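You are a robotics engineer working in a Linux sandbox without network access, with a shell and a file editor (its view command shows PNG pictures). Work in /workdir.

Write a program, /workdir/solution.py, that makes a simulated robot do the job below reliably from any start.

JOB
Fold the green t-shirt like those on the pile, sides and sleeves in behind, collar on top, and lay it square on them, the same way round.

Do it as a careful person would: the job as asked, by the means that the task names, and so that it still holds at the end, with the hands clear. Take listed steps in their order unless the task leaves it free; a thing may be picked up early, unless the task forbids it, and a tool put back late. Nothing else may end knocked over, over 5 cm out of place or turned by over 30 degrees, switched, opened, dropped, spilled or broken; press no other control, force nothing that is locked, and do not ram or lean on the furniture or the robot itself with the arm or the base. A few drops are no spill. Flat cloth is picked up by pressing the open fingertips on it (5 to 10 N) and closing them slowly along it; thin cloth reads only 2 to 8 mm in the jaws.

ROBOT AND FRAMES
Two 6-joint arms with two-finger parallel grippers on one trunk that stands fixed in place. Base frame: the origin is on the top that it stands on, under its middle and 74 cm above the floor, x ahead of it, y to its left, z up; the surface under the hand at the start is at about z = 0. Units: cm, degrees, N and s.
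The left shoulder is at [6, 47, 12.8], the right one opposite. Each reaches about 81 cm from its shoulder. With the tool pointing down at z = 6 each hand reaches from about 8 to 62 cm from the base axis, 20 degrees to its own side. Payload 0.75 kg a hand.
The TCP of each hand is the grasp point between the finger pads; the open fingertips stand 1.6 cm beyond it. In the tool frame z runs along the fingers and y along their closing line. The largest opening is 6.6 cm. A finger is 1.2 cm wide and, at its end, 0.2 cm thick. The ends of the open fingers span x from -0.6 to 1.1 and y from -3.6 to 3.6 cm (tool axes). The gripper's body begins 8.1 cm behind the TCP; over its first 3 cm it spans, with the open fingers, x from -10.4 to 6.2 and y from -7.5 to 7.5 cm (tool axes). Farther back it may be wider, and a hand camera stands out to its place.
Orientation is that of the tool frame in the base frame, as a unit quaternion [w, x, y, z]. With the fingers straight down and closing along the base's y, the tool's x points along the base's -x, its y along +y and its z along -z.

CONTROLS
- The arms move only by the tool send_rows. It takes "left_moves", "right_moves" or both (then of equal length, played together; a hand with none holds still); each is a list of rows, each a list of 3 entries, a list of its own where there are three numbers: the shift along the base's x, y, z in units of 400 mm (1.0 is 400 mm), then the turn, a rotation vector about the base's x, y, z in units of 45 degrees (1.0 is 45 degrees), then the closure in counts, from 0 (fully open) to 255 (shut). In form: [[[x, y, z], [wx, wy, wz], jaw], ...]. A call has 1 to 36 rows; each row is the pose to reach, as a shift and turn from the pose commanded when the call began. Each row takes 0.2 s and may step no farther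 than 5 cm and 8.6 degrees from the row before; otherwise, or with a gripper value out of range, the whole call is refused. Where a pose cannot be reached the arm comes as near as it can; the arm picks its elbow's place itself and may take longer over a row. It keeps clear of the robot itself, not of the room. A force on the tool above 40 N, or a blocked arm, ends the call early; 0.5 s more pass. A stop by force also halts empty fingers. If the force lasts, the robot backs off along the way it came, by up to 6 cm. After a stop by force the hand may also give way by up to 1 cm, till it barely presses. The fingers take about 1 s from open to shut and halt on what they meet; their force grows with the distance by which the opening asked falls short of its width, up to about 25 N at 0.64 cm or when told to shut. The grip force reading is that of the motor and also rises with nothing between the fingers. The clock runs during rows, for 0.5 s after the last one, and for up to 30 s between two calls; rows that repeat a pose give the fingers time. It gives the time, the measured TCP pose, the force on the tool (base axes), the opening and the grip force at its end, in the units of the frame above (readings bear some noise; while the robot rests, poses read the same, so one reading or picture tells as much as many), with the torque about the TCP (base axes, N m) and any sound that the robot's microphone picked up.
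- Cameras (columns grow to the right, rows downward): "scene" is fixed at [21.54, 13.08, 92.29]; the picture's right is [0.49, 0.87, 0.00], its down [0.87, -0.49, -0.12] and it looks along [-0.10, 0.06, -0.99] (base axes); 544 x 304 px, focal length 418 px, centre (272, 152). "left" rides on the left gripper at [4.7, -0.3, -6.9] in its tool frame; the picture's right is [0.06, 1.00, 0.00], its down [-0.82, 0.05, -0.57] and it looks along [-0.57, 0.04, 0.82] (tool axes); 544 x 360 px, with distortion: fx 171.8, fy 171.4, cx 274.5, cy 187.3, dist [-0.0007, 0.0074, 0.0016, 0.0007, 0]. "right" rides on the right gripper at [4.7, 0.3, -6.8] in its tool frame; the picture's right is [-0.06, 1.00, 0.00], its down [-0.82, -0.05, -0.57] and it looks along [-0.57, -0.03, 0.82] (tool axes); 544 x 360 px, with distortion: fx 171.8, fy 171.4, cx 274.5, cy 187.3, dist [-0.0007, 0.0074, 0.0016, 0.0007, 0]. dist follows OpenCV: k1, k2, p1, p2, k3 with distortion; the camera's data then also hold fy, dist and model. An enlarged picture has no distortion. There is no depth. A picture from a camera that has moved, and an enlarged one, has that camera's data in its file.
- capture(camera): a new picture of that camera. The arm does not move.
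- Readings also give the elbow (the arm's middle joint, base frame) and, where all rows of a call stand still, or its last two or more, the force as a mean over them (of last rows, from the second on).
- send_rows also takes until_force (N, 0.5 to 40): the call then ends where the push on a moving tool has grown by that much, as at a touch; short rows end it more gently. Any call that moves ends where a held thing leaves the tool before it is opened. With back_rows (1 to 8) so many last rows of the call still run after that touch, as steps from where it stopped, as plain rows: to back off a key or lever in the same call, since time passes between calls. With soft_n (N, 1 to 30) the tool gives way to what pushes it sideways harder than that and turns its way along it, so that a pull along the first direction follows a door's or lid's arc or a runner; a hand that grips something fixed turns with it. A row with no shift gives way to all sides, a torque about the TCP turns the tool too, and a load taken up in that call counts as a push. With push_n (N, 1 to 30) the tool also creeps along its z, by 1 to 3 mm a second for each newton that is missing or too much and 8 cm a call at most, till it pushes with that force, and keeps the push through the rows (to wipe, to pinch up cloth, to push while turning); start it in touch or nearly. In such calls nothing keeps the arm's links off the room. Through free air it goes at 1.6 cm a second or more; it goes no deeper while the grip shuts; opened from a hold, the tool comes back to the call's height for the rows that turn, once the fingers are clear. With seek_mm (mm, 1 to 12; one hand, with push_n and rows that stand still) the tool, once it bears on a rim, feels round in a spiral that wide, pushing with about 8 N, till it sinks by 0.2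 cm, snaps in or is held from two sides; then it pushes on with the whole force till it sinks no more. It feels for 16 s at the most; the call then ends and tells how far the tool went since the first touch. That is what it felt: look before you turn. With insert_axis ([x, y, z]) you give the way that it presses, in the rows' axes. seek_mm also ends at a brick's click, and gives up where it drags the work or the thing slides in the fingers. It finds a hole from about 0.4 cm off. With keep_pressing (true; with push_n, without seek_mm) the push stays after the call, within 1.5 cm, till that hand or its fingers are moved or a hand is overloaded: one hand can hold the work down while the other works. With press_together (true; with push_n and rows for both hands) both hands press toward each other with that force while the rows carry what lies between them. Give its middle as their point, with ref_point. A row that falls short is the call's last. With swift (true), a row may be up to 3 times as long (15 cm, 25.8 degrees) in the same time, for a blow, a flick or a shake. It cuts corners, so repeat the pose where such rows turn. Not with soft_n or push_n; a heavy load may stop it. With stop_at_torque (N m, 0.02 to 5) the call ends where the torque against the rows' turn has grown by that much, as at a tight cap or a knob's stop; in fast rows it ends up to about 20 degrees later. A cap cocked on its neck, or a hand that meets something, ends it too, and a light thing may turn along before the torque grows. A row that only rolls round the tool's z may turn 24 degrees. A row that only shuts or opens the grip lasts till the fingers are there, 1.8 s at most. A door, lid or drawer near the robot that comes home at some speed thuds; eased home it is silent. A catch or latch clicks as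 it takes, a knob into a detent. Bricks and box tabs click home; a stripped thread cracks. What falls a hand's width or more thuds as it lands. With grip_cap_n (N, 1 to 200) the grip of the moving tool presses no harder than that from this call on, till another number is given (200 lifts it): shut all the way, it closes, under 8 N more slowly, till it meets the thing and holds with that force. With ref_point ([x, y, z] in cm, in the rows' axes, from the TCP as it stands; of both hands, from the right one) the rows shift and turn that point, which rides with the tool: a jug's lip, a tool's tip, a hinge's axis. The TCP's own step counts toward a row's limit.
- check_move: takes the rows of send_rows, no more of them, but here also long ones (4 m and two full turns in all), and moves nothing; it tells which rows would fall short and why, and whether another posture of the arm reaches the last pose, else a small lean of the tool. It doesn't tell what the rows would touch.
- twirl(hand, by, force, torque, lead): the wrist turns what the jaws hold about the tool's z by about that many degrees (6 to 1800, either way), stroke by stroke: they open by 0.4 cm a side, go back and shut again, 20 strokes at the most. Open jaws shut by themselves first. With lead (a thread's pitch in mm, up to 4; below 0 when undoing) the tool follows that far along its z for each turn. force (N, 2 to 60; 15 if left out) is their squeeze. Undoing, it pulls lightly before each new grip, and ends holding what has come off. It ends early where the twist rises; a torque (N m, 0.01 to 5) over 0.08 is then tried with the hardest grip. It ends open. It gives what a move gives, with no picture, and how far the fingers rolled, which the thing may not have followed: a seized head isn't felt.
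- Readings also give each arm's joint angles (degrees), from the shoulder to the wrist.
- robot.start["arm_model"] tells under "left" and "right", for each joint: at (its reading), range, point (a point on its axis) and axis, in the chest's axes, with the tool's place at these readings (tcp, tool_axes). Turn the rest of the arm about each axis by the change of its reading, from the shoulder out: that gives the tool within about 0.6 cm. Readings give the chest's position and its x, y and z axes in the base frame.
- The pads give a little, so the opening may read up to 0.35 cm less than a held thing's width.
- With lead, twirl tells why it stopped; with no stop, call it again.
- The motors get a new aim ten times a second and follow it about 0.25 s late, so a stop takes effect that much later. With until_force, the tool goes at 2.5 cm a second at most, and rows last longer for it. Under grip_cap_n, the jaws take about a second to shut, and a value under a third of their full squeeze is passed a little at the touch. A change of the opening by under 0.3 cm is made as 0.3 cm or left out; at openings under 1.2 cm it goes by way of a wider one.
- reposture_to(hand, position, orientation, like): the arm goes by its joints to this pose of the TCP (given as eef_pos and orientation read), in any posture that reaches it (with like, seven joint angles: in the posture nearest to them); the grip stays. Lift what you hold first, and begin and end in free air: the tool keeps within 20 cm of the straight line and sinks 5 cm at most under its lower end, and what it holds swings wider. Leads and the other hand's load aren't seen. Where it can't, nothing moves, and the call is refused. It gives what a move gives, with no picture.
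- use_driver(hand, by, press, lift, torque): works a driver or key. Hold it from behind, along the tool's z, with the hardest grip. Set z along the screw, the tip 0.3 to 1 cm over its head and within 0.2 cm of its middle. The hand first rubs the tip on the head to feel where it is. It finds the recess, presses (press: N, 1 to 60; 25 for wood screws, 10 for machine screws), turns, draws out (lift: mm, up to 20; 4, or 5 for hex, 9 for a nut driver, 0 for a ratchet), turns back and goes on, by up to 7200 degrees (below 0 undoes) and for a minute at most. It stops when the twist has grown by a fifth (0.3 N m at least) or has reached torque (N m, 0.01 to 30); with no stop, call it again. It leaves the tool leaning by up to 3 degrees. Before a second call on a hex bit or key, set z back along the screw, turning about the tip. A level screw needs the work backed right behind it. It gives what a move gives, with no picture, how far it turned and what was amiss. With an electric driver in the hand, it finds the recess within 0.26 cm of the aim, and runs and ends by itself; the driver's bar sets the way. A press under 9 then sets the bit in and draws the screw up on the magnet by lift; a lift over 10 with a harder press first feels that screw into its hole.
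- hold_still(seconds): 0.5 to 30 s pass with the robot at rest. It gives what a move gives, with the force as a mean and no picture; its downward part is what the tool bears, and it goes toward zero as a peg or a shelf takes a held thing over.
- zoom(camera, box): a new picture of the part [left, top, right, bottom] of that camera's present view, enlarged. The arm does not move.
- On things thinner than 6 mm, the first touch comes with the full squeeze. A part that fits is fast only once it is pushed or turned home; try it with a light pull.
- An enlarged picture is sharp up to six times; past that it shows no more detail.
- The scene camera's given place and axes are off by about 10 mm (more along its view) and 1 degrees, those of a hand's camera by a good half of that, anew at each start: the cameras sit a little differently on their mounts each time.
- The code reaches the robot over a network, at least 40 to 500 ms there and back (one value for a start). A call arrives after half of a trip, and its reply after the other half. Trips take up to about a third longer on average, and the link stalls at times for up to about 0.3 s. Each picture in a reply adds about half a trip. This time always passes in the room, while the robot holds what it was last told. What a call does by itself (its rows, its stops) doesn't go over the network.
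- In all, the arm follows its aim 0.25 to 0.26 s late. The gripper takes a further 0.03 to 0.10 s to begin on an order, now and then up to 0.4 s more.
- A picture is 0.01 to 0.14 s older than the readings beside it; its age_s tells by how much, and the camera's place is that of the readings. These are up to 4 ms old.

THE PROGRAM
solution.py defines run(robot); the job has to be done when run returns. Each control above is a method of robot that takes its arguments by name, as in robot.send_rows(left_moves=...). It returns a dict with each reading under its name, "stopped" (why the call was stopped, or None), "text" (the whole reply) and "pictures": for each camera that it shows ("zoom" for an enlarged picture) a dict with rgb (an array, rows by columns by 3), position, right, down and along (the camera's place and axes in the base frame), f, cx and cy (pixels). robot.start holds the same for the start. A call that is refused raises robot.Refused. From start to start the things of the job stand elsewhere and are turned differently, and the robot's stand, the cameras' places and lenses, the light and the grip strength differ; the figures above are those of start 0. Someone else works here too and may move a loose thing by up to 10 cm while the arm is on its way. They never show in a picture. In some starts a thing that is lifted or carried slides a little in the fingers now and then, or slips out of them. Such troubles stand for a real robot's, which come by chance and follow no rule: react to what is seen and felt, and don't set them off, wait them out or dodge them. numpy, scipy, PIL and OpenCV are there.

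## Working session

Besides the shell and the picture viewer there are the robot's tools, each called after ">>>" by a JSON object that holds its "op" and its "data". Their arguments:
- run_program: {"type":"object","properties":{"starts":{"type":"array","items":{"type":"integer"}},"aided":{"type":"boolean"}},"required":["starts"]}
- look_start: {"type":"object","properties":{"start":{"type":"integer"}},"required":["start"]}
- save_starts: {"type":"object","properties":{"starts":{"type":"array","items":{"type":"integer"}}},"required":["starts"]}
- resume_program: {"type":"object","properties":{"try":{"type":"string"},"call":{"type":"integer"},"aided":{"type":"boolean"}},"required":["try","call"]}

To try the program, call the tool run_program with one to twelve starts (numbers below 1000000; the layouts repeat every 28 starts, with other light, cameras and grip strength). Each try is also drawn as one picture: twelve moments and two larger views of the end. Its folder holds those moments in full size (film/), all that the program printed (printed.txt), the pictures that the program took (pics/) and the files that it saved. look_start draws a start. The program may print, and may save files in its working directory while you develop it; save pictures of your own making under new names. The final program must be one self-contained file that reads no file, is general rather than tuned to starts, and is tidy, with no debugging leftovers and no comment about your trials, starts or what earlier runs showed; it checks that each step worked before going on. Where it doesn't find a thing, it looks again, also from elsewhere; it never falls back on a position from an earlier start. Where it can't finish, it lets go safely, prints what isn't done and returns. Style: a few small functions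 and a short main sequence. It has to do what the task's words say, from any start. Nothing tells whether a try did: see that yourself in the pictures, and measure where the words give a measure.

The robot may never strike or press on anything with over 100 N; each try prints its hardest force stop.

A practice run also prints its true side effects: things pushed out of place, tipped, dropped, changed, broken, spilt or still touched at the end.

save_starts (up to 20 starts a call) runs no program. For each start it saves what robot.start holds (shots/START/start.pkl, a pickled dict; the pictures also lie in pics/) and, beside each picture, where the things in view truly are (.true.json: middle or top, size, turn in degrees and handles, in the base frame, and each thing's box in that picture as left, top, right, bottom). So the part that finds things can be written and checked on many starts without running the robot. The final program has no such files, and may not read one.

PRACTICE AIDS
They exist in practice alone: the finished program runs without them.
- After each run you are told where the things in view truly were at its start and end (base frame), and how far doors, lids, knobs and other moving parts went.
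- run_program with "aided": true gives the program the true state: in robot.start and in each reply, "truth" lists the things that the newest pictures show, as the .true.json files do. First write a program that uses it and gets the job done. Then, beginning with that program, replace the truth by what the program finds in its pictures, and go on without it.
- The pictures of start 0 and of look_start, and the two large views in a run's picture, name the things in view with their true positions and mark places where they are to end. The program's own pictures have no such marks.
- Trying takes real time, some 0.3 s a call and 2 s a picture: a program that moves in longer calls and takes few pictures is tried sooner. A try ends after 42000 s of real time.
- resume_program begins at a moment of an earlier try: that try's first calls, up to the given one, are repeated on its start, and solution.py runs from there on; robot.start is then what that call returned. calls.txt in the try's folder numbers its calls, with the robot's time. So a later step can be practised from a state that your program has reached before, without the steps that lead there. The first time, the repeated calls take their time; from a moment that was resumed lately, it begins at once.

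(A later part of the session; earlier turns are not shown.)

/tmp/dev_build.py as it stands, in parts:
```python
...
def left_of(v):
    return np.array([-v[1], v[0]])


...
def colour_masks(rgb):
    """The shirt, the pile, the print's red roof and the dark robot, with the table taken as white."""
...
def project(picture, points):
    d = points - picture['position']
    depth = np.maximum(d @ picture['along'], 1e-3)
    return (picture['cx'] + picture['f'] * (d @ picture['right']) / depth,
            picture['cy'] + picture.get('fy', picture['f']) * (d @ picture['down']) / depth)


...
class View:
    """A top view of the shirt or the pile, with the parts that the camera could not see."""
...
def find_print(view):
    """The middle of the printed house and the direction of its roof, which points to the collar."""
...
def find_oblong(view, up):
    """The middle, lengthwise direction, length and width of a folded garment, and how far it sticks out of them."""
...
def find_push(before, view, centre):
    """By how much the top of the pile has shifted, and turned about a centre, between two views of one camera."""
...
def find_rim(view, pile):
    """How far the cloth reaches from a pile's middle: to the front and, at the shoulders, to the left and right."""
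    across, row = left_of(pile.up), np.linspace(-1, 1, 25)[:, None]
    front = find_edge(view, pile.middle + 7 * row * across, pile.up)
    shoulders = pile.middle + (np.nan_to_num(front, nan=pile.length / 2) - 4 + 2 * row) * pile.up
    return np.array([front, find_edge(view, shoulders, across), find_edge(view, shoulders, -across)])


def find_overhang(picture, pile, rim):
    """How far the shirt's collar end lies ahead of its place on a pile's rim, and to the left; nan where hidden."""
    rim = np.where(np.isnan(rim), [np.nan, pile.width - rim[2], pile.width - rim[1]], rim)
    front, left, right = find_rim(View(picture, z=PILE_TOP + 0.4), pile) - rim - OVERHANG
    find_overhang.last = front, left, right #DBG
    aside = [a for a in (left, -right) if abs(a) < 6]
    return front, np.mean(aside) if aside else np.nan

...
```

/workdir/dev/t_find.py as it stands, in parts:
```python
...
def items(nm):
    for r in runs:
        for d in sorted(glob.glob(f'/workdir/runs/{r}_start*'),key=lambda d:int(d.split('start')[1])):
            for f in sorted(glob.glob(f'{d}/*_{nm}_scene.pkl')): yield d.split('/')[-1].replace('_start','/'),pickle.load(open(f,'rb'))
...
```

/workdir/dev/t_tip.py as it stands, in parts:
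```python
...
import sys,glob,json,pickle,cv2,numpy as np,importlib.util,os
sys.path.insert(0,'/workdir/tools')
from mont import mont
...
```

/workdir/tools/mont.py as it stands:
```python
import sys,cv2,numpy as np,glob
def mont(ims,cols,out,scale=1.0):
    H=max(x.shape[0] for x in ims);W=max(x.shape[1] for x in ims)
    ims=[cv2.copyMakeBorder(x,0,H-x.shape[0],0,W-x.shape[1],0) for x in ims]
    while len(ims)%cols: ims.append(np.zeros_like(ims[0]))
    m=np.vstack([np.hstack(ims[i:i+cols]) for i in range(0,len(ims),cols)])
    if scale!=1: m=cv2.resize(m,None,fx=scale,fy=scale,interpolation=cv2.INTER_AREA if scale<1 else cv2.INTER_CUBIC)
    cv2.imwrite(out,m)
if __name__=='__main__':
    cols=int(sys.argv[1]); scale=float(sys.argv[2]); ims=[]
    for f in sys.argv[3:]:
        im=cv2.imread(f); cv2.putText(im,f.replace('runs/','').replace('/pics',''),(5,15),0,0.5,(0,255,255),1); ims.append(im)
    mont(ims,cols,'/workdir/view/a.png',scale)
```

>>> {"op": "run_program", "data": {"starts": [365,366,370,371,375,377,378,379,385,387,388,390]}}

```text
start 365: the program ran to its end; ended at 194 s after 101 calls; force stops 0; side effects: none; picture: runs/027_start365/film.png
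truly, at the start (base frame, cm): green t-shirt middle [12.4, 19.2, 2.6], its own corners (two of the hem, then the upper outer ends) [[15.8, 14.4, 0.6], [10.7, 15.9, 0.2], [15.4, 20.9, 0.1], [-1.8, 15.9, 0.7]], the middle of its top edge [7.7, 22.3, 0.2], 20% lying open
truly, at the end (base frame, cm): green t-shirt middle [3.4, -24.6, 5.3], its own corners (two of the hem, then the upper outer ends) [[12.6, -19.2, 5.1], [13.7, -25.0, 5.0], [7.1, -16.9, 5.6], [9.0, -29.1, 5.1]], the middle of its top edge [14.8, -19.9, 4.4], 27% lying open; folded yellow t-shirt middle [6.1, -25.1, 3.1], turned -77.0 degrees; folded red t-shirt middle [7.4, -25.0, 1.0], turned -80.0 degrees
The shirt lies on the pile, folded to 23.8 by 19.5 cm.

start 366: the program ran to its end; ended at 191 s after 101 calls; force stops 0; side effects: none; picture: runs/027_start366/film.png
truly, at the start (base frame, cm): green t-shirt middle [15.2, 17.7, 2.6], its own corners (two of the hem, then the upper outer ends) [[17.6, 12.2, 0.6], [12.8, 14.8, 0.2], [18.5, 18.7, 0.1], [0.6, 17.4, 0.7]], the middle of its top edge [11.3, 21.6, 0.2], 20% lying open; folded yellow t-shirt middle [13.8, -23.0, 3.1], turned -80.0 degrees; folded red t-shirt middle [15.1, -22.9, 1.0], turned -83.0 degrees
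truly, at the end (base frame, cm): green t-shirt middle [13.2, -23.3, 5.4], its own corners (two of the hem, then the upper outer ends) [[23.3, -20.1, 5.2], [23.0, -23.9, 5.7], [17.1, -18.7, 5.5], [18.5, -28.6, 5.2]], the middle of its top edge [25.0, -19.8, 4.2], 27% lying open; folded yellow t-shirt middle [13.7, -23.0, 3.1], turned -80.0 degrees; folded red t-shirt middle [15.1, -22.9, 1.0], turned -83.0 degrees
Laying the shirt out again: the hem does not lie flat
The shirt lies on the pile, folded to 23.8 by 20.6 cm.

start 370: the program ran to its end; ended at 171 s after 98 calls; force stops 0; side effects: none; picture: runs/027_start370/film.png
truly, at the start (base frame, cm): green t-shirt middle [20.8, 15.9, 2.6], its own corners (two of the hem, then the upper outer ends) [[20.9, 10.0, 0.6], [17.5, 14.2, 0.2], [24.3, 15.6, 0.1], [7.2, 21.2, 0.7]], the middle of its top edge [18.7, 21.1, 0.2], 21% lying open; folded yellow t-shirt middle [16.4, -23.8, 3.1], turned -106.0 degrees; folded red t-shirt middle [17.2, -25.0, 1.0], turned -108.0 degrees
truly, at the end (base frame, cm): green t-shirt middle [15.3, -24.0, 5.2], its own corners (two of the hem, then the upper outer ends) [[26.2, -24.6, 5.1], [22.5, -33.7, 5.0], [21.1, -21.8, 5.5], [17.9, -29.8, 4.7]], the middle of its top edge [28.3, -26.0, 4.0], 30% lying open; folded yellow t-shirt middle [16.4, -23.8, 3.1], turned -106.0 degrees; folded red t-shirt middle [17.2, -25.0, 1.0], turned -108.0 degrees
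The shirt lies on the pile, folded to 25.0 by 21.9 cm.

start 371: the program ran to its end; ended at 232 s after 115 calls; force stops 0; side effects: none; picture: runs/027_start371/film.png
truly, at the start (base frame, cm): green t-shirt middle [21.0, 11.6, 2.6], its own corners (two of the hem, then the upper outer ends) [[20.9, 5.6, 0.6], [17.7, 9.9, 0.2], [24.5, 11.2, 0.1], [7.6, 17.4, 0.7]], the middle of its top edge [19.1, 16.8, 0.2], 20% lying open; folded yellow t-shirt middle [14.2, -24.4, 3.1], turned -115.0 degrees; folded red t-shirt middle [14.7, -25.0, 1.0], turned -118.0 degrees
truly, at the end (base frame, cm): green t-shirt middle [12.8, -24.1, 5.3], its own corners (two of the hem, then the upper outer ends) [[24.9, -24.3, 4.8], [20.7, -32.0, 4.8], [18.5, -24.4, 5.1], [14.4, -30.2, 5.1]], the middle of its top edge [24.2, -28.2, 4.6], 29% lying open; folded yellow t-shirt middle [14.2, -24.4, 3.1], turned -115.0 degrees; folded red t-shirt middle [14.7, -25.0, 1.0], turned -118.0 degrees
The shirt lies on the pile, folded to 24.1 by 21.9 cm.

start 375: the program ran to its end; ended at 171 s after 95 calls; force stops 0; side effects: none; picture: runs/027_start375/film.png
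truly, at the start (base frame, cm): green t-shirt middle [18.7, 7.8, 2.6], its own corners (two of the hem, then the upper outer ends) [[19.4, 1.9, 0.6], [15.6, 5.7, 0.2], [22.2, 7.9, 0.1], [4.6, 11.7, 0.7]], the middle of its top edge [16.1, 12.7, 0.2], 20% lying open; folded yellow t-shirt middle [24.3, -25.6, 3.1], turned -74.0 degrees; folded red t-shirt middle [25.7, -25.4, 1.0], turned -77.0 degrees
truly, at the end (base frame, cm): green t-shirt middle [23.9, -25.7, 5.3], its own corners (two of the hem, then the upper outer ends) [[33.8, -18.8, 5.0], [35.6, -30.5, 5.3], [28.4, -21.4, 5.4], [27.8, -30.6, 4.9]], the middle of its top edge [34.9, -20.4, 4.5], 29% lying open; folded yellow t-shirt middle [23.3, -25.6, 3.1], turned -79.0 degrees; folded red t-shirt middle [25.4, -25.4, 1.0], turned -77.0 degrees
The shirt lies on the pile, folded to 24.0 by 21.1 cm.

start 377: the program ran to its end; ended at 217 s after 117 calls; force stops 0; side effects: none; picture: runs/027_start377/film.png
truly, at the start (base frame, cm): green t-shirt middle [17.0, 16.8, 2.6], its own corners (two of the hem, then the upper outer ends) [[20.4, 11.9, 0.6], [15.2, 13.5, 0.2], [20.1, 18.5, 0.1], [2.7, 13.7, 0.7]], the middle of its top edge [12.4, 20.0, 0.2], 20% lying open; folded yellow t-shirt middle [11.4, -22.2, 3.1], turned -80.0 degrees; folded red t-shirt middle [12.8, -22.0, 1.0], turned -82.0 degrees
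truly, at the end (base frame, cm): green t-shirt middle [10.5, -22.3, 5.3], its own corners (two of the hem, then the upper outer ends) [[20.6, -18.3, 4.9], [22.7, -26.3, 4.9], [14.1, -18.3, 5.5], [17.6, -25.8, 4.9]], the middle of its top edge [22.0, -19.4, 4.5], 28% lying open; folded yellow t-shirt middle [11.4, -22.2, 3.1], turned -80.0 degrees; folded red t-shirt middle [12.8, -22.0, 1.0], turned -82.0 degrees
The shirt lies on the pile, folded to 23.7 by 20.6 cm.

start 378: the program ran to its end; ended at 175 s after 97 calls; force stops 0; side effects: none; picture: runs/027_start378/film.png
truly, at the start (base frame, cm): green t-shirt middle [23.1, 14.1, 2.6], its own corners (two of the hem, then the upper outer ends) [[23.2, 8.2, 0.6], [19.8, 12.4, 0.2], [26.6, 13.8, 0.1], [9.5, 19.4, 0.7]], the middle of its top edge [21.0, 19.3, 0.2], 20% lying open; folded yellow t-shirt middle [21.9, -15.9, 3.1], turned -119.0 degrees; folded red t-shirt middle [22.4, -16.6, 1.0], turned -122.0 degrees
truly, at the end (base frame, cm): green t-shirt middle [21.2, -15.6, 5.4], its own corners (two of the hem, then the upper outer ends) [[30.4, -18.4, 5.3], [26.9, -21.0, 5.9], [28.8, -15.4, 5.7], [23.2, -22.4, 5.7]], the middle of its top edge [32.6, -21.6, 4.1], 29% lying open; folded yellow t-shirt middle [21.9, -15.9, 3.1], turned -119.0 degrees; folded red t-shirt middle [22.4, -16.6, 1.0], turned -122.0 degrees
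The shirt lies on the pile, folded to 24.4 by 19.5 cm.

start 379: the program ran to its end; ended at 147 s after 96 calls; force stops 0; side effects: none; picture: runs/027_start379/film.png
truly, at the start (base frame, cm): green t-shirt middle [22.4, 19.1, 2.6], its own corners (two of the hem, then the upper outer ends) [[22.3, 13.1, 0.6], [19.1, 17.4, 0.2], [25.9, 18.7, 0.1], [9.0, 24.8, 0.7]], the middle of its top edge [20.5, 24.3, 0.2], 21% lying open; folded yellow t-shirt middle [19.0, -22.7, 3.1], turned -94.0 degrees; folded red t-shirt middle [19.9, -24.0, 1.0], turned -97.0 degrees
truly, at the end (base frame, cm): green t-shirt middle [17.5, -23.2, 5.3], its own corners (two of the hem, then the upper outer ends) [[28.7, -22.0, 5.2], [26.0, -29.3, 5.4], [22.5, -19.4, 5.5], [21.2, -29.6, 5.2]], the middle of its top edge [29.8, -24.1, 4.7], 28% lying open; folded yellow t-shirt middle [19.0, -22.7, 3.1], turned -94.0 degrees; folded red t-shirt middle [19.9, -24.0, 1.0], turned -97.0 degrees
The shirt lies on the pile, folded to 24.7 by 20.6 cm.

start 385: the program ran to its end; ended at 163 s after 98 calls; force stops 0; side effects: none; picture: runs/027_start385/film.png
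truly, at the start (base frame, cm): green t-shirt middle [20.8, 18.2, 2.6], its own corners (two of the hem, then the upper outer ends) [[22.2, 12.4, 0.6], [18.0, 15.7, 0.2], [24.2, 18.6, 0.1], [6.3, 20.1, 0.7]], the middle of its top edge [17.5, 22.7, 0.2], 20% lying open; folded yellow t-shirt middle [22.9, -23.0, 3.1], turned -103.0 degrees; folded red t-shirt middle [23.6, -24.3, 1.0], turned -106.0 degrees
truly, at the end (base frame, cm): green t-shirt middle [22.2, -23.1, 5.4], its own corners (two of the hem, then the upper outer ends) [[33.6, -20.8, 5.0], [30.3, -29.1, 5.6], [28.0, -19.8, 5.5], [26.2, -28.9, 5.1]], the middle of its top edge [33.6, -26.6, 4.4], 27% lying open; folded yellow t-shirt middle [22.9, -23.0, 3.1], turned -103.0 degrees; folded red t-shirt middle [23.6, -24.3, 1.0], turned -106.0 degrees
The shirt lies on the pile, folded to 23.8 by 21.0 cm.

start 387: the program ran to its end; ended at 155 s after 95 calls; force stops 0; side effects: none; picture: runs/027_start387/film.png
truly, at the start (base frame, cm): green t-shirt middle [20.2, 9.8, 2.6], its own corners (two of the hem, then the upper outer ends) [[22.7, 4.4, 0.6], [17.9, 6.8, 0.2], [23.5, 10.9, 0.1], [5.6, 9.0, 0.7]], the middle of its top edge [16.1, 13.6, 0.2], 20% lying open; folded yellow t-shirt middle [21.0, -22.3, 3.1], turned -62.0 degrees; folded red t-shirt middle [22.3, -22.5, 1.0], turned -65.0 degrees
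truly, at the end (base frame, cm): green t-shirt middle [19.9, -22.0, 5.5], its own corners (two of the hem, then the upper outer ends) [[25.6, -12.4, 5.0], [25.6, -18.8, 5.3], [22.4, -15.6, 5.8], [27.0, -23.9, 6.1]], the middle of its top edge [31.2, -16.9, 4.0], 29% lying open; folded yellow t-shirt middle [20.6, -22.5, 3.1], turned -62.0 degrees; folded red t-shirt middle [22.2, -22.5, 1.0], turned -65.0 degrees
The shirt lies on the pile, folded to 23.8 by 20.1 cm.

start 388: the program ran to its end; ended at 189 s after 111 calls; force stops 0; side effects: none; picture: runs/027_start388/film.png
truly, at the start (base frame, cm): green t-shirt middle [22.4, 10.1, 2.6], its own corners (two of the hem, then the upper outer ends) [[24.1, 4.3, 0.6], [19.7, 7.5, 0.2], [25.9, 10.7, 0.1], [7.9, 11.6, 0.7]], the middle of its top edge [19.1, 14.5, 0.2], 21% lying open; folded yellow t-shirt middle [17.1, -24.4, 3.1], turned -73.0 degrees; folded red t-shirt middle [18.4, -24.2, 1.0], turned -76.0 degrees
truly, at the end (base frame, cm): green t-shirt middle [16.9, -24.8, 5.2], its own corners (two of the hem, then the upper outer ends) [[26.0, -18.0, 4.4], [26.7, -26.5, 4.9], [20.6, -20.0, 5.4], [22.5, -29.0, 5.1]], the middle of its top edge [28.3, -22.0, 2.7], 28% lying open; folded red t-shirt middle [17.1, -24.3, 1.0], turned -77.0 degrees; folded yellow t-shirt middle [14.2, -24.5, 3.1], turned -79.0 degrees
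The shirt lies on the pile, folded to 24.0 by 20.3 cm.

start 390: the program ran to its end; ended at 188 s after 115 calls; force stops 0; side effects: none; picture: runs/027_start390/film.png
truly, at the start (base frame, cm): green t-shirt middle [18.4, 14.8, 2.6], its own corners (two of the hem, then the upper outer ends) [[19.0, 8.9, 0.6], [15.3, 12.8, 0.2], [21.9, 14.8, 0.1], [4.4, 19.0, 0.7]], the middle of its top edge [15.9, 19.8, 0.2], 21% lying open; folded yellow t-shirt middle [17.2, -23.2, 3.1], turned -106.0 degrees; folded red t-shirt middle [17.9, -24.4, 1.0], turned -109.0 degrees
truly, at the end (base frame, cm): green t-shirt middle [17.0, -22.7, 5.6], its own corners (two of the hem, then the upper outer ends) [[26.9, -21.6, 4.7], [23.0, -25.5, 4.5], [23.1, -22.4, 5.3], [25.0, -20.1, 5.1]], the middle of its top edge [28.8, -30.7, 5.5], 30% lying open; folded yellow t-shirt middle [17.2, -23.2, 3.1], turned -106.0 degrees; folded red t-shirt middle [17.9, -24.4, 1.0], turned -109.0 degrees
Not done: the shirt is on the pile, but not folded to its size
```

```bash
cd /workdir; python3 dev/t_final.py view/f027.png 027 365,366,370,371,375,377,378,379,385,387,388,390; cat > /tmp/q.py <<'E'
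import sys,glob,json,cv2,numpy as np,importlib.util
spec=importlib.util.spec_from_file_location('s','/tmp/dev_build.py'); S=importlib.util.module_from_spec(spec); spec.loader.exec_module(S)
def load(f):
    p={k:(np.array(v,float) if isinstance(v,list) else v) for k,v in json.load(open(f)).items()}
    p['rgb']=cv2.imread(f[:-4]+'png')[...,::-1].copy(); p.update(S.colour_masks(p['rgb'])); return p
for r in sorted(glob.glob('/workdir/runs/%s_start*'%sys.argv[1])):
    fs=sorted(glob.glob(r+'/pics/*_scene.json')); n=[int(f.split('/')[-1][:3]) for f in fs]
    k=[i for i in range(1,len(n)-1) if n[i+1]==n[i]+1 and i<len(n)-7]
    k=k[-1]; before=S.View(load(fs[k]),'pile',3.5)
    try: pile=S.find_oblong(before,S.find_print(before)[1])
    except Exception as e: print(r[14:],'no pile'); continue
    rim=S.find_rim(before,pile); out=[]
    for f in fs[-6:-4]:
        push=S.find_push(before,S.View(load(f),'pile',3.5),pile.middle); out.append('%4.1f %4.1f %3.0f'%(push[:2]@pile.up,push[:2]@S.left_of(pile.up),push[2]))
    for f in fs[-4:-1]:
        a=S.find_overhang(load(f),pile,rim); out.append('f %4.1f a %4.1f (%4.1f %4.1f)'%(*a,*S.find_overhang.last[1:]))
    print(r[18:],'L%2d'%(int(r.split('start')[-1])%28),' | '.join(out),n[-6:])
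E
python3 /tmp/q.py 027 2>&1 | grep -v Warn
```

```text
365 L 1 pile 23.0x21.1 shirt 21.5x18.6 turn -18 out 3.9 | beyond edges: front -1.3 back -3.4  shoulders L  2.0 R -1.4  rear L  0.2 R -2.3
366 L 2 pile 23.9x20.8 shirt 23.9x20.7 turn   3 out 0.5 | beyond edges: front -0.3 back -0.2  shoulders L -0.2 R  0.5  rear L -1.3 R  0.4
370 L 6 pile 23.9x20.8 shirt 25.2x22.0 turn   1 out 0.5 | beyond edges: front  0.2 back  0.7  shoulders L  0.6 R  0.9  rear L -0.2 R  0.6
371 L 7 pile 23.8x20.6 shirt 24.3x22.1 turn  -2 out 0.8 | beyond edges: front -0.0 back  0.1  shoulders L  0.5 R  2.1  rear L  0.0 R  0.7
375 L11 pile 24.0x21.1 shirt 24.2x21.2 turn  -2 out 0.8 | beyond edges: front -0.1 back -0.0  shoulders L -0.1 R  1.1  rear L -0.5 R -0.5
377 L13 pile 24.3x21.0 shirt 23.9x19.9 turn  19 out 4.3 | beyond edges: front -1.0 back -5.5  shoulders L  0.7 R  1.5  rear L -0.9 R  0.2
378 L14 pile 23.4x20.5 shirt 24.6x19.6 turn   1 out 1.0 | beyond edges: front  0.3 back  0.4  shoulders L  0.6 R -0.4  rear L -0.6 R -1.0
379 L15 pile 23.5x20.7 shirt 24.8x20.7 turn  -6 out 0.5 | beyond edges: front  0.2 back  0.8  shoulders L -1.3 R  1.9  rear L -0.2 R  0.1
385 L21 pile 24.2x21.1 shirt 23.9x21.2 turn   1 out 0.8 | beyond edges: front -0.1 back -0.4  shoulders L  0.7 R  0.7  rear L -1.0 R -0.5
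387 L23 pile 23.2x20.0 shirt 23.9x20.2 turn   2 out 0.9 | beyond edges: front -0.3 back  0.8  shoulders L  1.6 R -0.1  rear L  0.5 R -0.4
388 L24 pile 24.2x20.9 shirt 24.2x20.4 turn  -5 out 0.4 | beyond edges: front -0.3 back  0.1  shoulders L -0.6 R  0.6  rear L  0.2 R -0.8
390 L26 pile 24.0x20.7 shirt 25.9x22.2 turn  -4 out 2.0 | beyond edges: front  1.1 back -0.1  shoulders L  2.5 R  1.0  rear L  1.1 R  0.6
start365 L 1 -0.0 -0.0  -0 | -0.1 -0.0  -0 | f  1.0 a  2.5 ( 2.9 -2.1) | f -0.2 a  1.9 ( 2.1 -1.6) | f -1.5 a  1.5 ( 1.4 -1.6) [100, 103, 106, 109, 118, 119]
start366 L 2  0.0  0.0  -0 |  0.0 -0.0  -0 | f  1.2 a -1.0 (-0.8  1.1) | f  0.2 a -0.9 (-0.6  1.1) | f -0.2 a -0.8 (-0.8  0.8) [103, 106, 109, 112, 121, 122]
start370 L 6  0.0  0.0   0 | -0.0  0.0   0 | f  1.2 a -1.0 (-0.6  1.4) | f  1.0 a -0.3 (-0.3  nan) | f  0.2 a -0.1 (-0.1  nan) [98, 102, 105, 108, 117, 118]
start371 L 7 -0.0  0.0   0 | -0.0  0.0   0 | f  2.0 a -0.6 (-0.6  nan) | f  1.0 a -0.6 (-0.6  nan) | f  0.0 a -1.4 (-0.3  2.4) [119, 123, 126, 129, 138, 139]
start375 L11  0.0  0.0   0 |  0.0 -0.0  -0 | f  1.0 a -2.4 (-2.1  2.6) | f  0.2 a -1.5 (-1.1  1.9) | f  0.0 a -1.5 (-1.1  1.9) [96, 99, 102, 105, 114, 115]
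start377 L13  0.1 -0.0  -0 | -0.1 -0.0  -0 | f  1.2 a -1.6 (-0.6  2.6) | f  0.2 a -1.4 (-0.3  2.4) | f -0.5 a -1.0 (-0.1  1.9) [120, 123, 126, 129, 138, 139]
start378 L14  0.0 -0.0   0 | -0.0 -0.0  -0 | f  0.5 a -0.1 (-0.1  nan) | f  0.5 a -0.1 (-0.1  nan) | f  0.2 a  0.2 ( 0.2 -0.1) [98, 102, 104, 107, 116, 117]
start379 L15 -0.0 -0.0   0 | -0.0 -0.0  -0 | f  1.2 a -3.6 (-3.6  nan) | f -0.2 a -2.1 (-2.1  nan) | f -0.5 a -2.1 (-2.1  2.1) [96, 99, 102, 105, 114, 115]
start385 L21  0.0 -0.0  -0 | -0.0  0.0   0 | f  0.8 a  0.4 ( 0.4  nan) | f  0.2 a  0.2 ( 0.2  nan) | f -0.2 a -0.5 (-0.1  0.8) [98, 102, 105, 108, 117, 118]
start387 L23 -0.0  0.0   0 | -0.0  0.0  -0 | f  1.0 a -0.3 ( 0.2  0.8) | f  1.0 a -0.4 ( 0.4  1.1) | f -0.2 a  0.3 ( 0.9  0.3) [95, 98, 101, 104, 113, 114]
start388 L24  0.0 -0.0   0 | -0.0 -0.0  -0 | f  1.0 a -1.9 (-2.4  1.4) | f  0.2 a -1.5 (-2.1  0.8) | f -0.5 a -1.2 (-1.6  0.8) [113, 116, 119, 122, 131, 132]
start390 L26  0.0  0.0   0 | -0.0  0.0   0 | f  1.5 a  0.6 ( 1.9  0.6) | f  1.2 a -0.2 ( 0.7  1.1) | f  0.5 a -0.9 (-0.1  1.6) [116, 119, 122, 125, 134, 135]
```

View /workdir/view/f027.png

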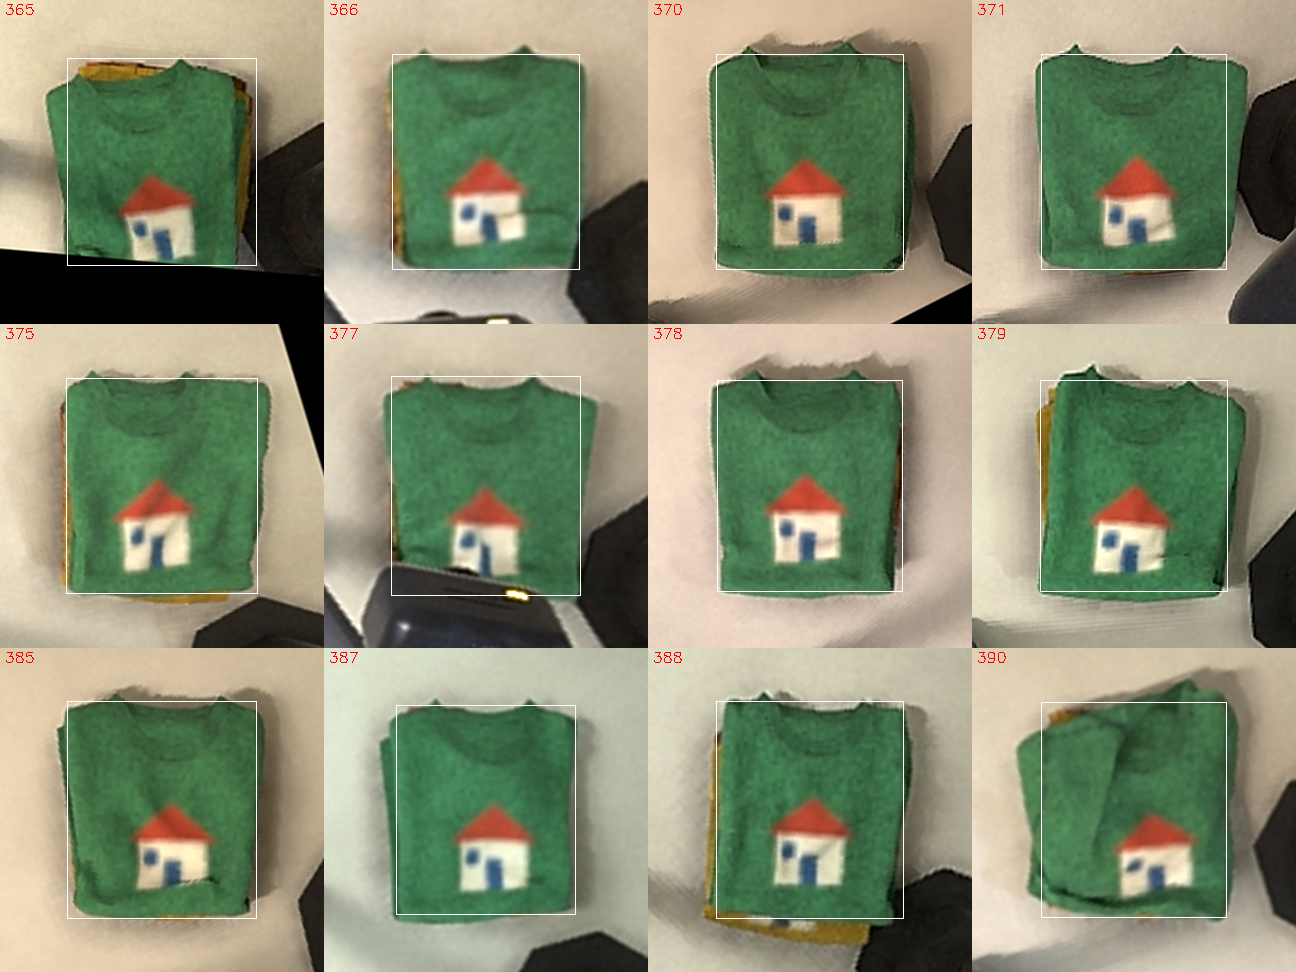

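```bash
cd /workdir; cat > /tmp/seq.py <<'E'
import sys,glob,json,cv2,numpy as np,importlib.util
sys.path.insert(0,'/workdir/tools')
from mont import mont
r='/workdir/runs/%s/pics/'%sys.argv[1]
fs=[f for f in sorted(glob.glob(r+'*.png')) if int(f.split('/')[-1][:3]) in list(map(int,sys.argv[2].split(',')))]
ims=[]
for f in fs:
    i=cv2.imread(f); i=cv2.copyMakeBorder(i,0,(360 if any('scene' not in g for g in fs) else 304)-i.shape[0],0,0,0); cv2.putText(i,f.split('/')[-1],(4,14),0,.5,(0,0,255),1); ims.append(i)
mont(ims,int(sys.argv[4]) if len(sys.argv)>4 else 2,sys.argv[3])
E
ls runs/027_start388/pics/*.png | xargs -n1 basename | tr '\n' ' '; echo; tail -28 runs/027_start388/calls.txt | cut -c1-220; echo; ls runs/027_start390/pics/*.png | xargs -n1 basename | tr '\n' ' '; python3 /tmp/seq.py 027_start388 113,116,119,122,131,132 view/a.png
```

```text
000_left.png 000_right.png 000_scene.png 002_left.png 003_right.png 004_scene.png 006_scene.png 009_left.png 012_left.png 023_scene.png 026_right.png 030_right.png 044_scene.png 047_right.png 051_right.png 061_scene.png 064_left.png 067_left.png 079_scene.png 080_scene.png 081_scene.png 084_left.png 085_right.png 089_scene.png 093_left.png 094_right.png 098_left.png 099_right.png 113_scene.png 116_scene.png 119_scene.png 122_scene.png 131_scene.png 132_scene.png 
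84 157.2 s send_rows
85 159.0 s send_rows
86 160.4 s send_rows
87 161.9 s send_rows
88 163.1 s send_rows
89 164.7 s send_rows
90 166.1 s send_rows
91 167.3 s send_rows
92 168.1 s send_rows
93 168.2 s capture
94 170.6 s send_rows
95 172.0 s send_rows
96 172.1 s capture
97 174.2 s send_rows
98 175.0 s send_rows
99 175.1 s capture
100 175.4 s check_move
101 176.4 s send_rows
102 176.5 s capture
103 176.8 s check_move
104 177.8 s send_rows
105 179.2 s send_rows
106 180.3 s send_rows
107 181.3 s send_rows
108 184.8 s send_rows
109 188.3 s send_rows
110 188.3 s capture
111 188.5 s capture

000_left.png 000_right.png 000_scene.png 002_left.png 003_right.png 004_scene.png 006_scene.png 009_left.png 013_left.png 023_scene.png 026_right.png 030_right.png 040_scene.png 043_left.png 047_left.png 059_scene.png 060_scene.png 061_scene.png 065_left.png 066_right.png 070_scene.png 074_left.png 075_right.png 080_left.png 081_right.png 089_scene.png 093_left.png 094_right.png 098_left.png 099_right.png 116_scene.png 119_scene.png 122_scene.png 125_scene.png 134_scene.png 135_scene.png 
```

View /workdir/view/a.png

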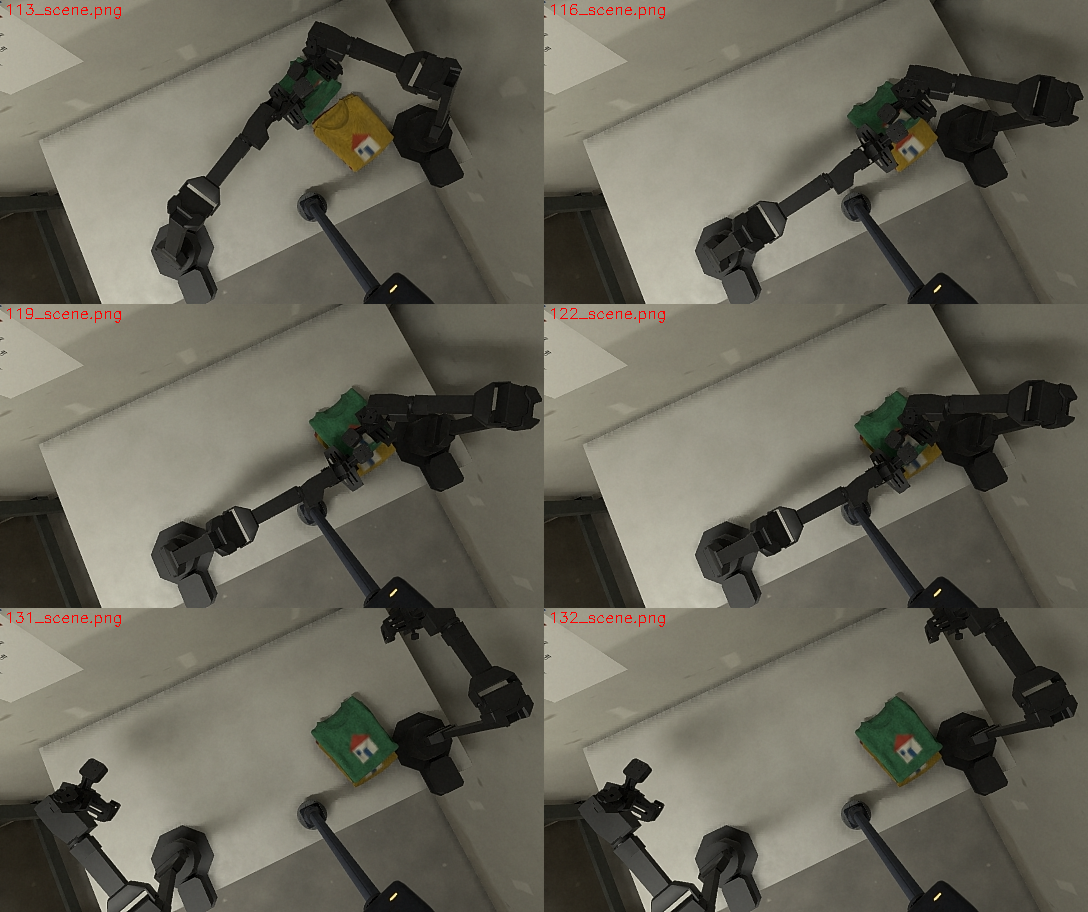

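View /workdir/runs/027_start390/film.png

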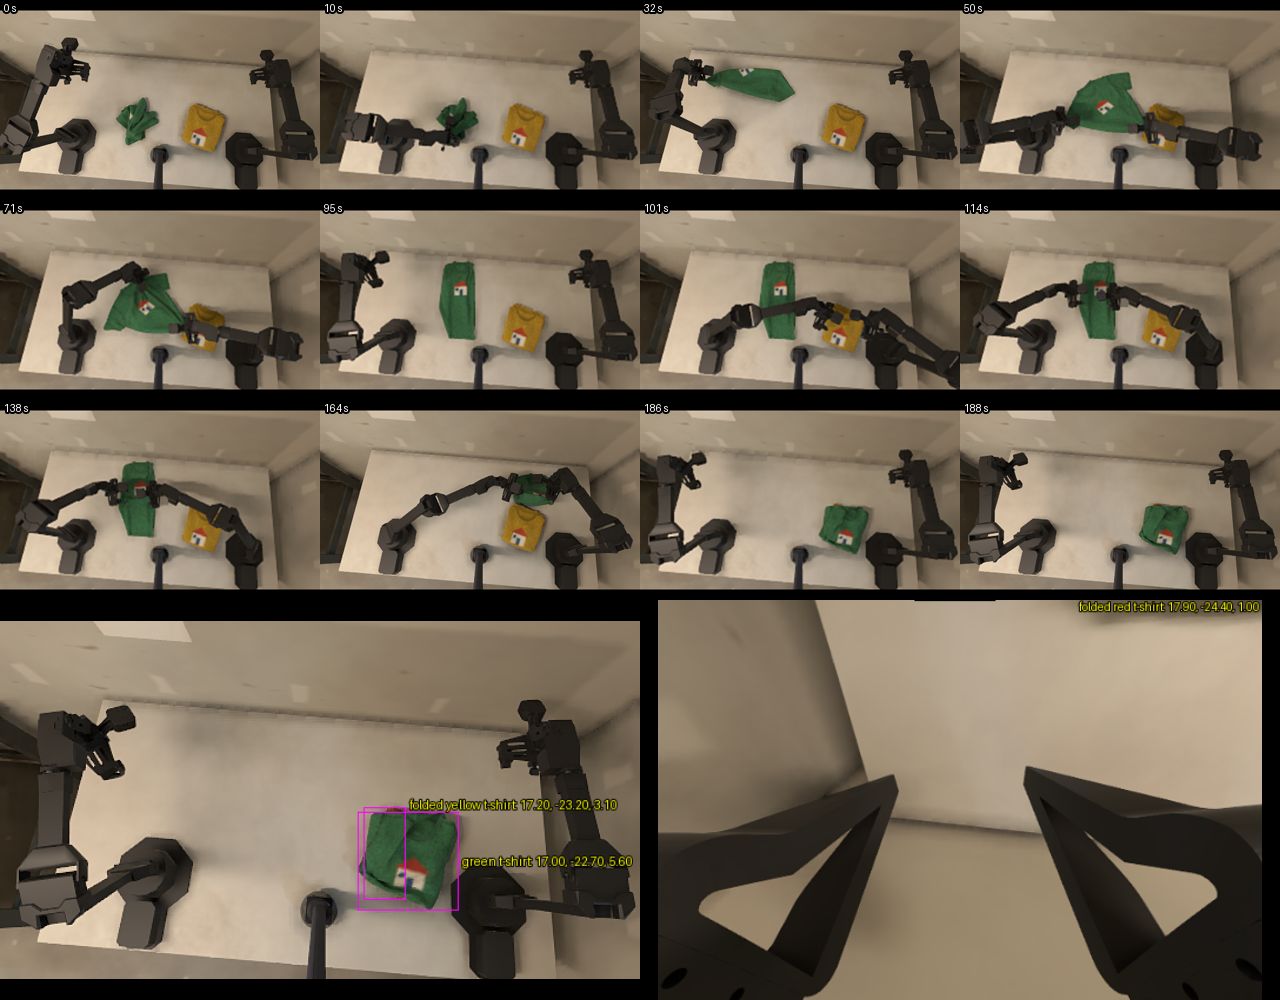

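```bash
cd /workdir; cat > /tmp/top.py <<'E'
"""top.py out  run:frames[:cx,cy,half,z] ..."""
import sys,glob,json,cv2,numpy as np,importlib.util
sys.path.insert(0,'/workdir/tools')
from mont import mont
spec=importlib.util.spec_from_file_location('s','/tmp/dev_build.py'); S=importlib.util.module_from_spec(spec); spec.loader.exec_module(S)
def load(f):
    p={k:(np.array(v,float) if isinstance(v,list) else v) for k,v in json.load(open(f)).items()}
    p['rgb']=cv2.imread(f[:-4]+'png')[...,::-1].copy(); return p
ims=[]
for arg in sys.argv[3:]:
    run,fr,geo=arg.split(':'); cx,cy,H,z=map(float,geo.split(','))
    for n in fr.split(','):
        f=glob.glob('/workdir/runs/%s/pics/%03d_*.json'%(run,int(n)))[0]; p=load(f); N=324
        a,b=np.mgrid[H:-H:N*1j,H:-H:N*1j]
        u,w=S.project(p,np.dstack([cx+a,cy+b,np.full(a.shape,z)]))
        im=cv2.remap(np.ascontiguousarray(p['rgb'][...,::-1]),u.astype(np.float32),w.astype(np.float32),cv2.INTER_CUBIC)
        im=np.clip(im*(190/np.percentile(p['rgb'],90))*1.25,0,255).astype(np.uint8)
        for g in np.arange(-30,31,5):
            for k in np.arange(-30,31,5): cv2.circle(im,(int((H-g)/2/H*N),int((H-k)/2/H*N)),1,(255,255,255),-1)
        cv2.putText(im,run[9:]+' '+n,(4,14),0,.5,(0,0,255),1); ims.append(im)
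mont(ims,int(sys.argv[2]),sys.argv[1])
E
python3 /tmp/top.py view/a.png 4 027_start388:116,119,122,131:17,-24,20,4 027_start375:99,102,105,114:24,-25,20,4 027_start390:70,89:32,14,28,1 027_start390:116,119:28,-25,24,4
```

```text
(no output)
```

View /workdir/view/a.png

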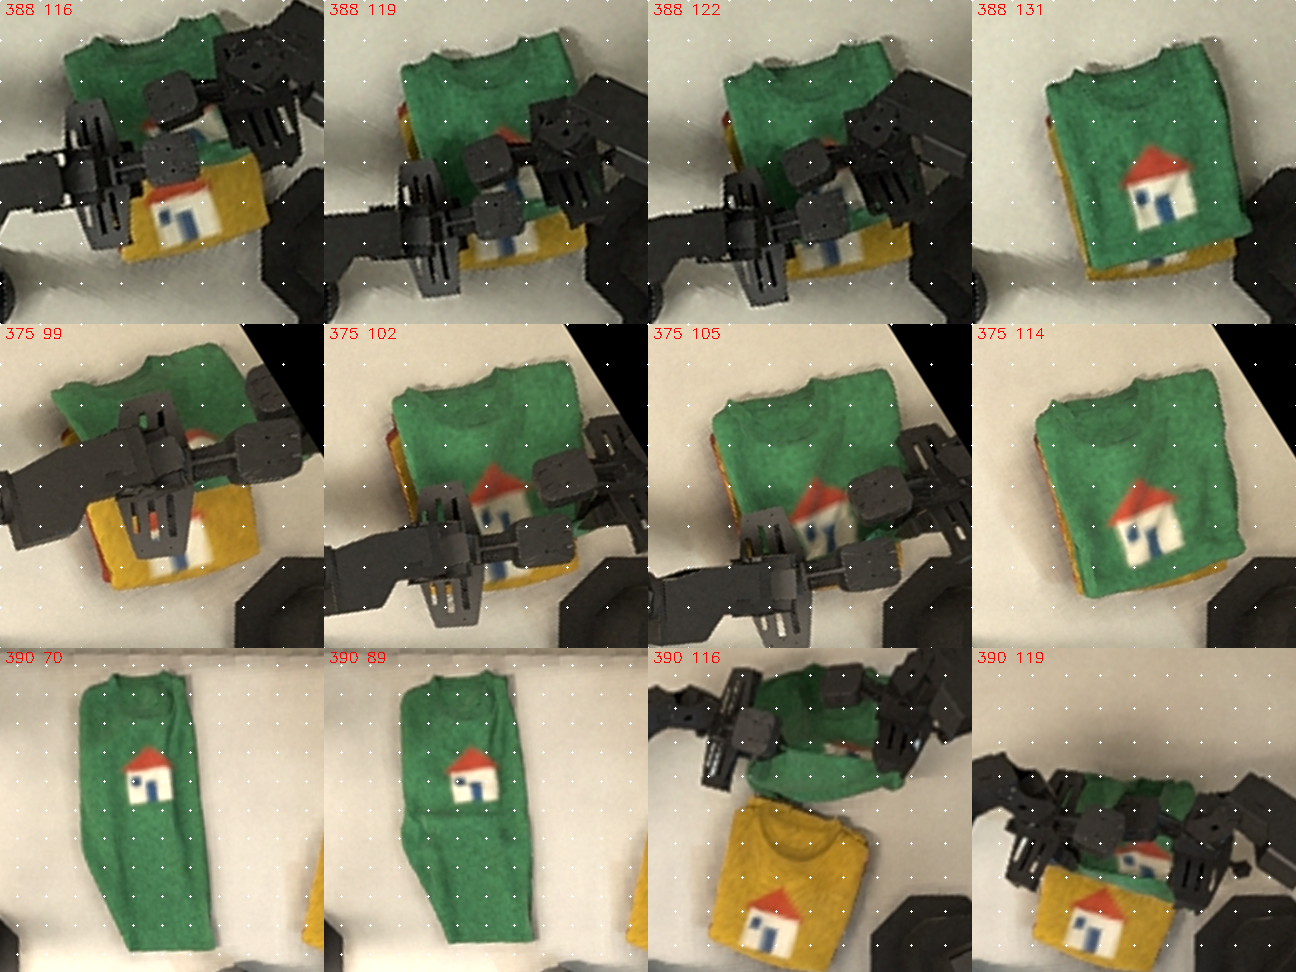

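```bash
cd /workdir; cat dev/t_strips.py; python3 /tmp/seq.py 027_start390 23,26,30,40,43,47,75,94 view/a.png
```

```text
"""t_strips.py out runs...: the last strip picture of each try in the strip's frame, with measures"""
import sys,glob,json,cv2,numpy as np,importlib.util
sys.path.insert(0,'/workdir/tools')
from mont import mont
spec=importlib.util.spec_from_file_location('s','/tmp/dev_build.py'); S=importlib.util.module_from_spec(spec); spec.loader.exec_module(S)
def load(f):
    p={k:(np.array(v,float) if isinstance(v,list) else v) for k,v in json.load(open(f)).items()}
    p['rgb']=cv2.imread(f[:-4]+'png')[...,::-1].copy(); p.update(S.colour_masks(p['rgb'])); return p
ims=[];K=7
for r in sys.argv[2:]:
    fs=sorted(glob.glob(r+'/pics/*_scene.json')); got=[]
    for f in fs[3:]:
        p=load(f); v=S.View(p,'shirt',1)
        try: o=S.find_strip(v)
        except Exception: continue
        if 42<o.length<52 and 17<o.width<26: got.append((f,p,v,o))
    if not got: continue
    f,p,v,o=got[-1]; up=o.up; lf=S.left_of(up); q=(v.outline()-o.middle)@np.array([up,lf]).T
    house=S.find_print(v)[0]
    mid=q[abs(q[:,1])<8]; front=mid[mid[:,0]>0]; 
    neck=np.median(front[abs(front[:,1])<2.5,0]); 
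    print(r[5:],len(got),'len %.1f w %.1f | collar end p85 %.1f centre %.1f  hem %.1f'%(o.length,o.width,np.percentile(front[:,0],85),neck,np.median(mid[mid[:,0]<0,0])),'print aside %.1f'%((house-o.middle)@lf))
    a,b=np.mgrid[28:-26:54*K*1j,14:-14:28*K*1j]
    u,w=S.project(p,np.dstack([o.middle+a[...,None]*up+b[...,None]*lf,np.full(a.shape,1.0)]))
    im=cv2.remap(np.ascontiguousarray(p['rgb'][...,::-1]),u.astype(np.float32),w.astype(np.float32),cv2.INTER_CUBIC)
    im=np.clip(im*(190/np.percentile(p['rgb'],90))*1.25,0,255).astype(np.uint8)
    for z in (0,24.5): cv2.line(im,(0,int((28-z)*K)),(20,int((28-z)*K)),(0,0,255),1)
    cv2.putText(im,r.split('start')[1],(4,14),0,.5,(0,0,255),1); ims.append(im)
mont(ims,8,sys.argv[1])
```

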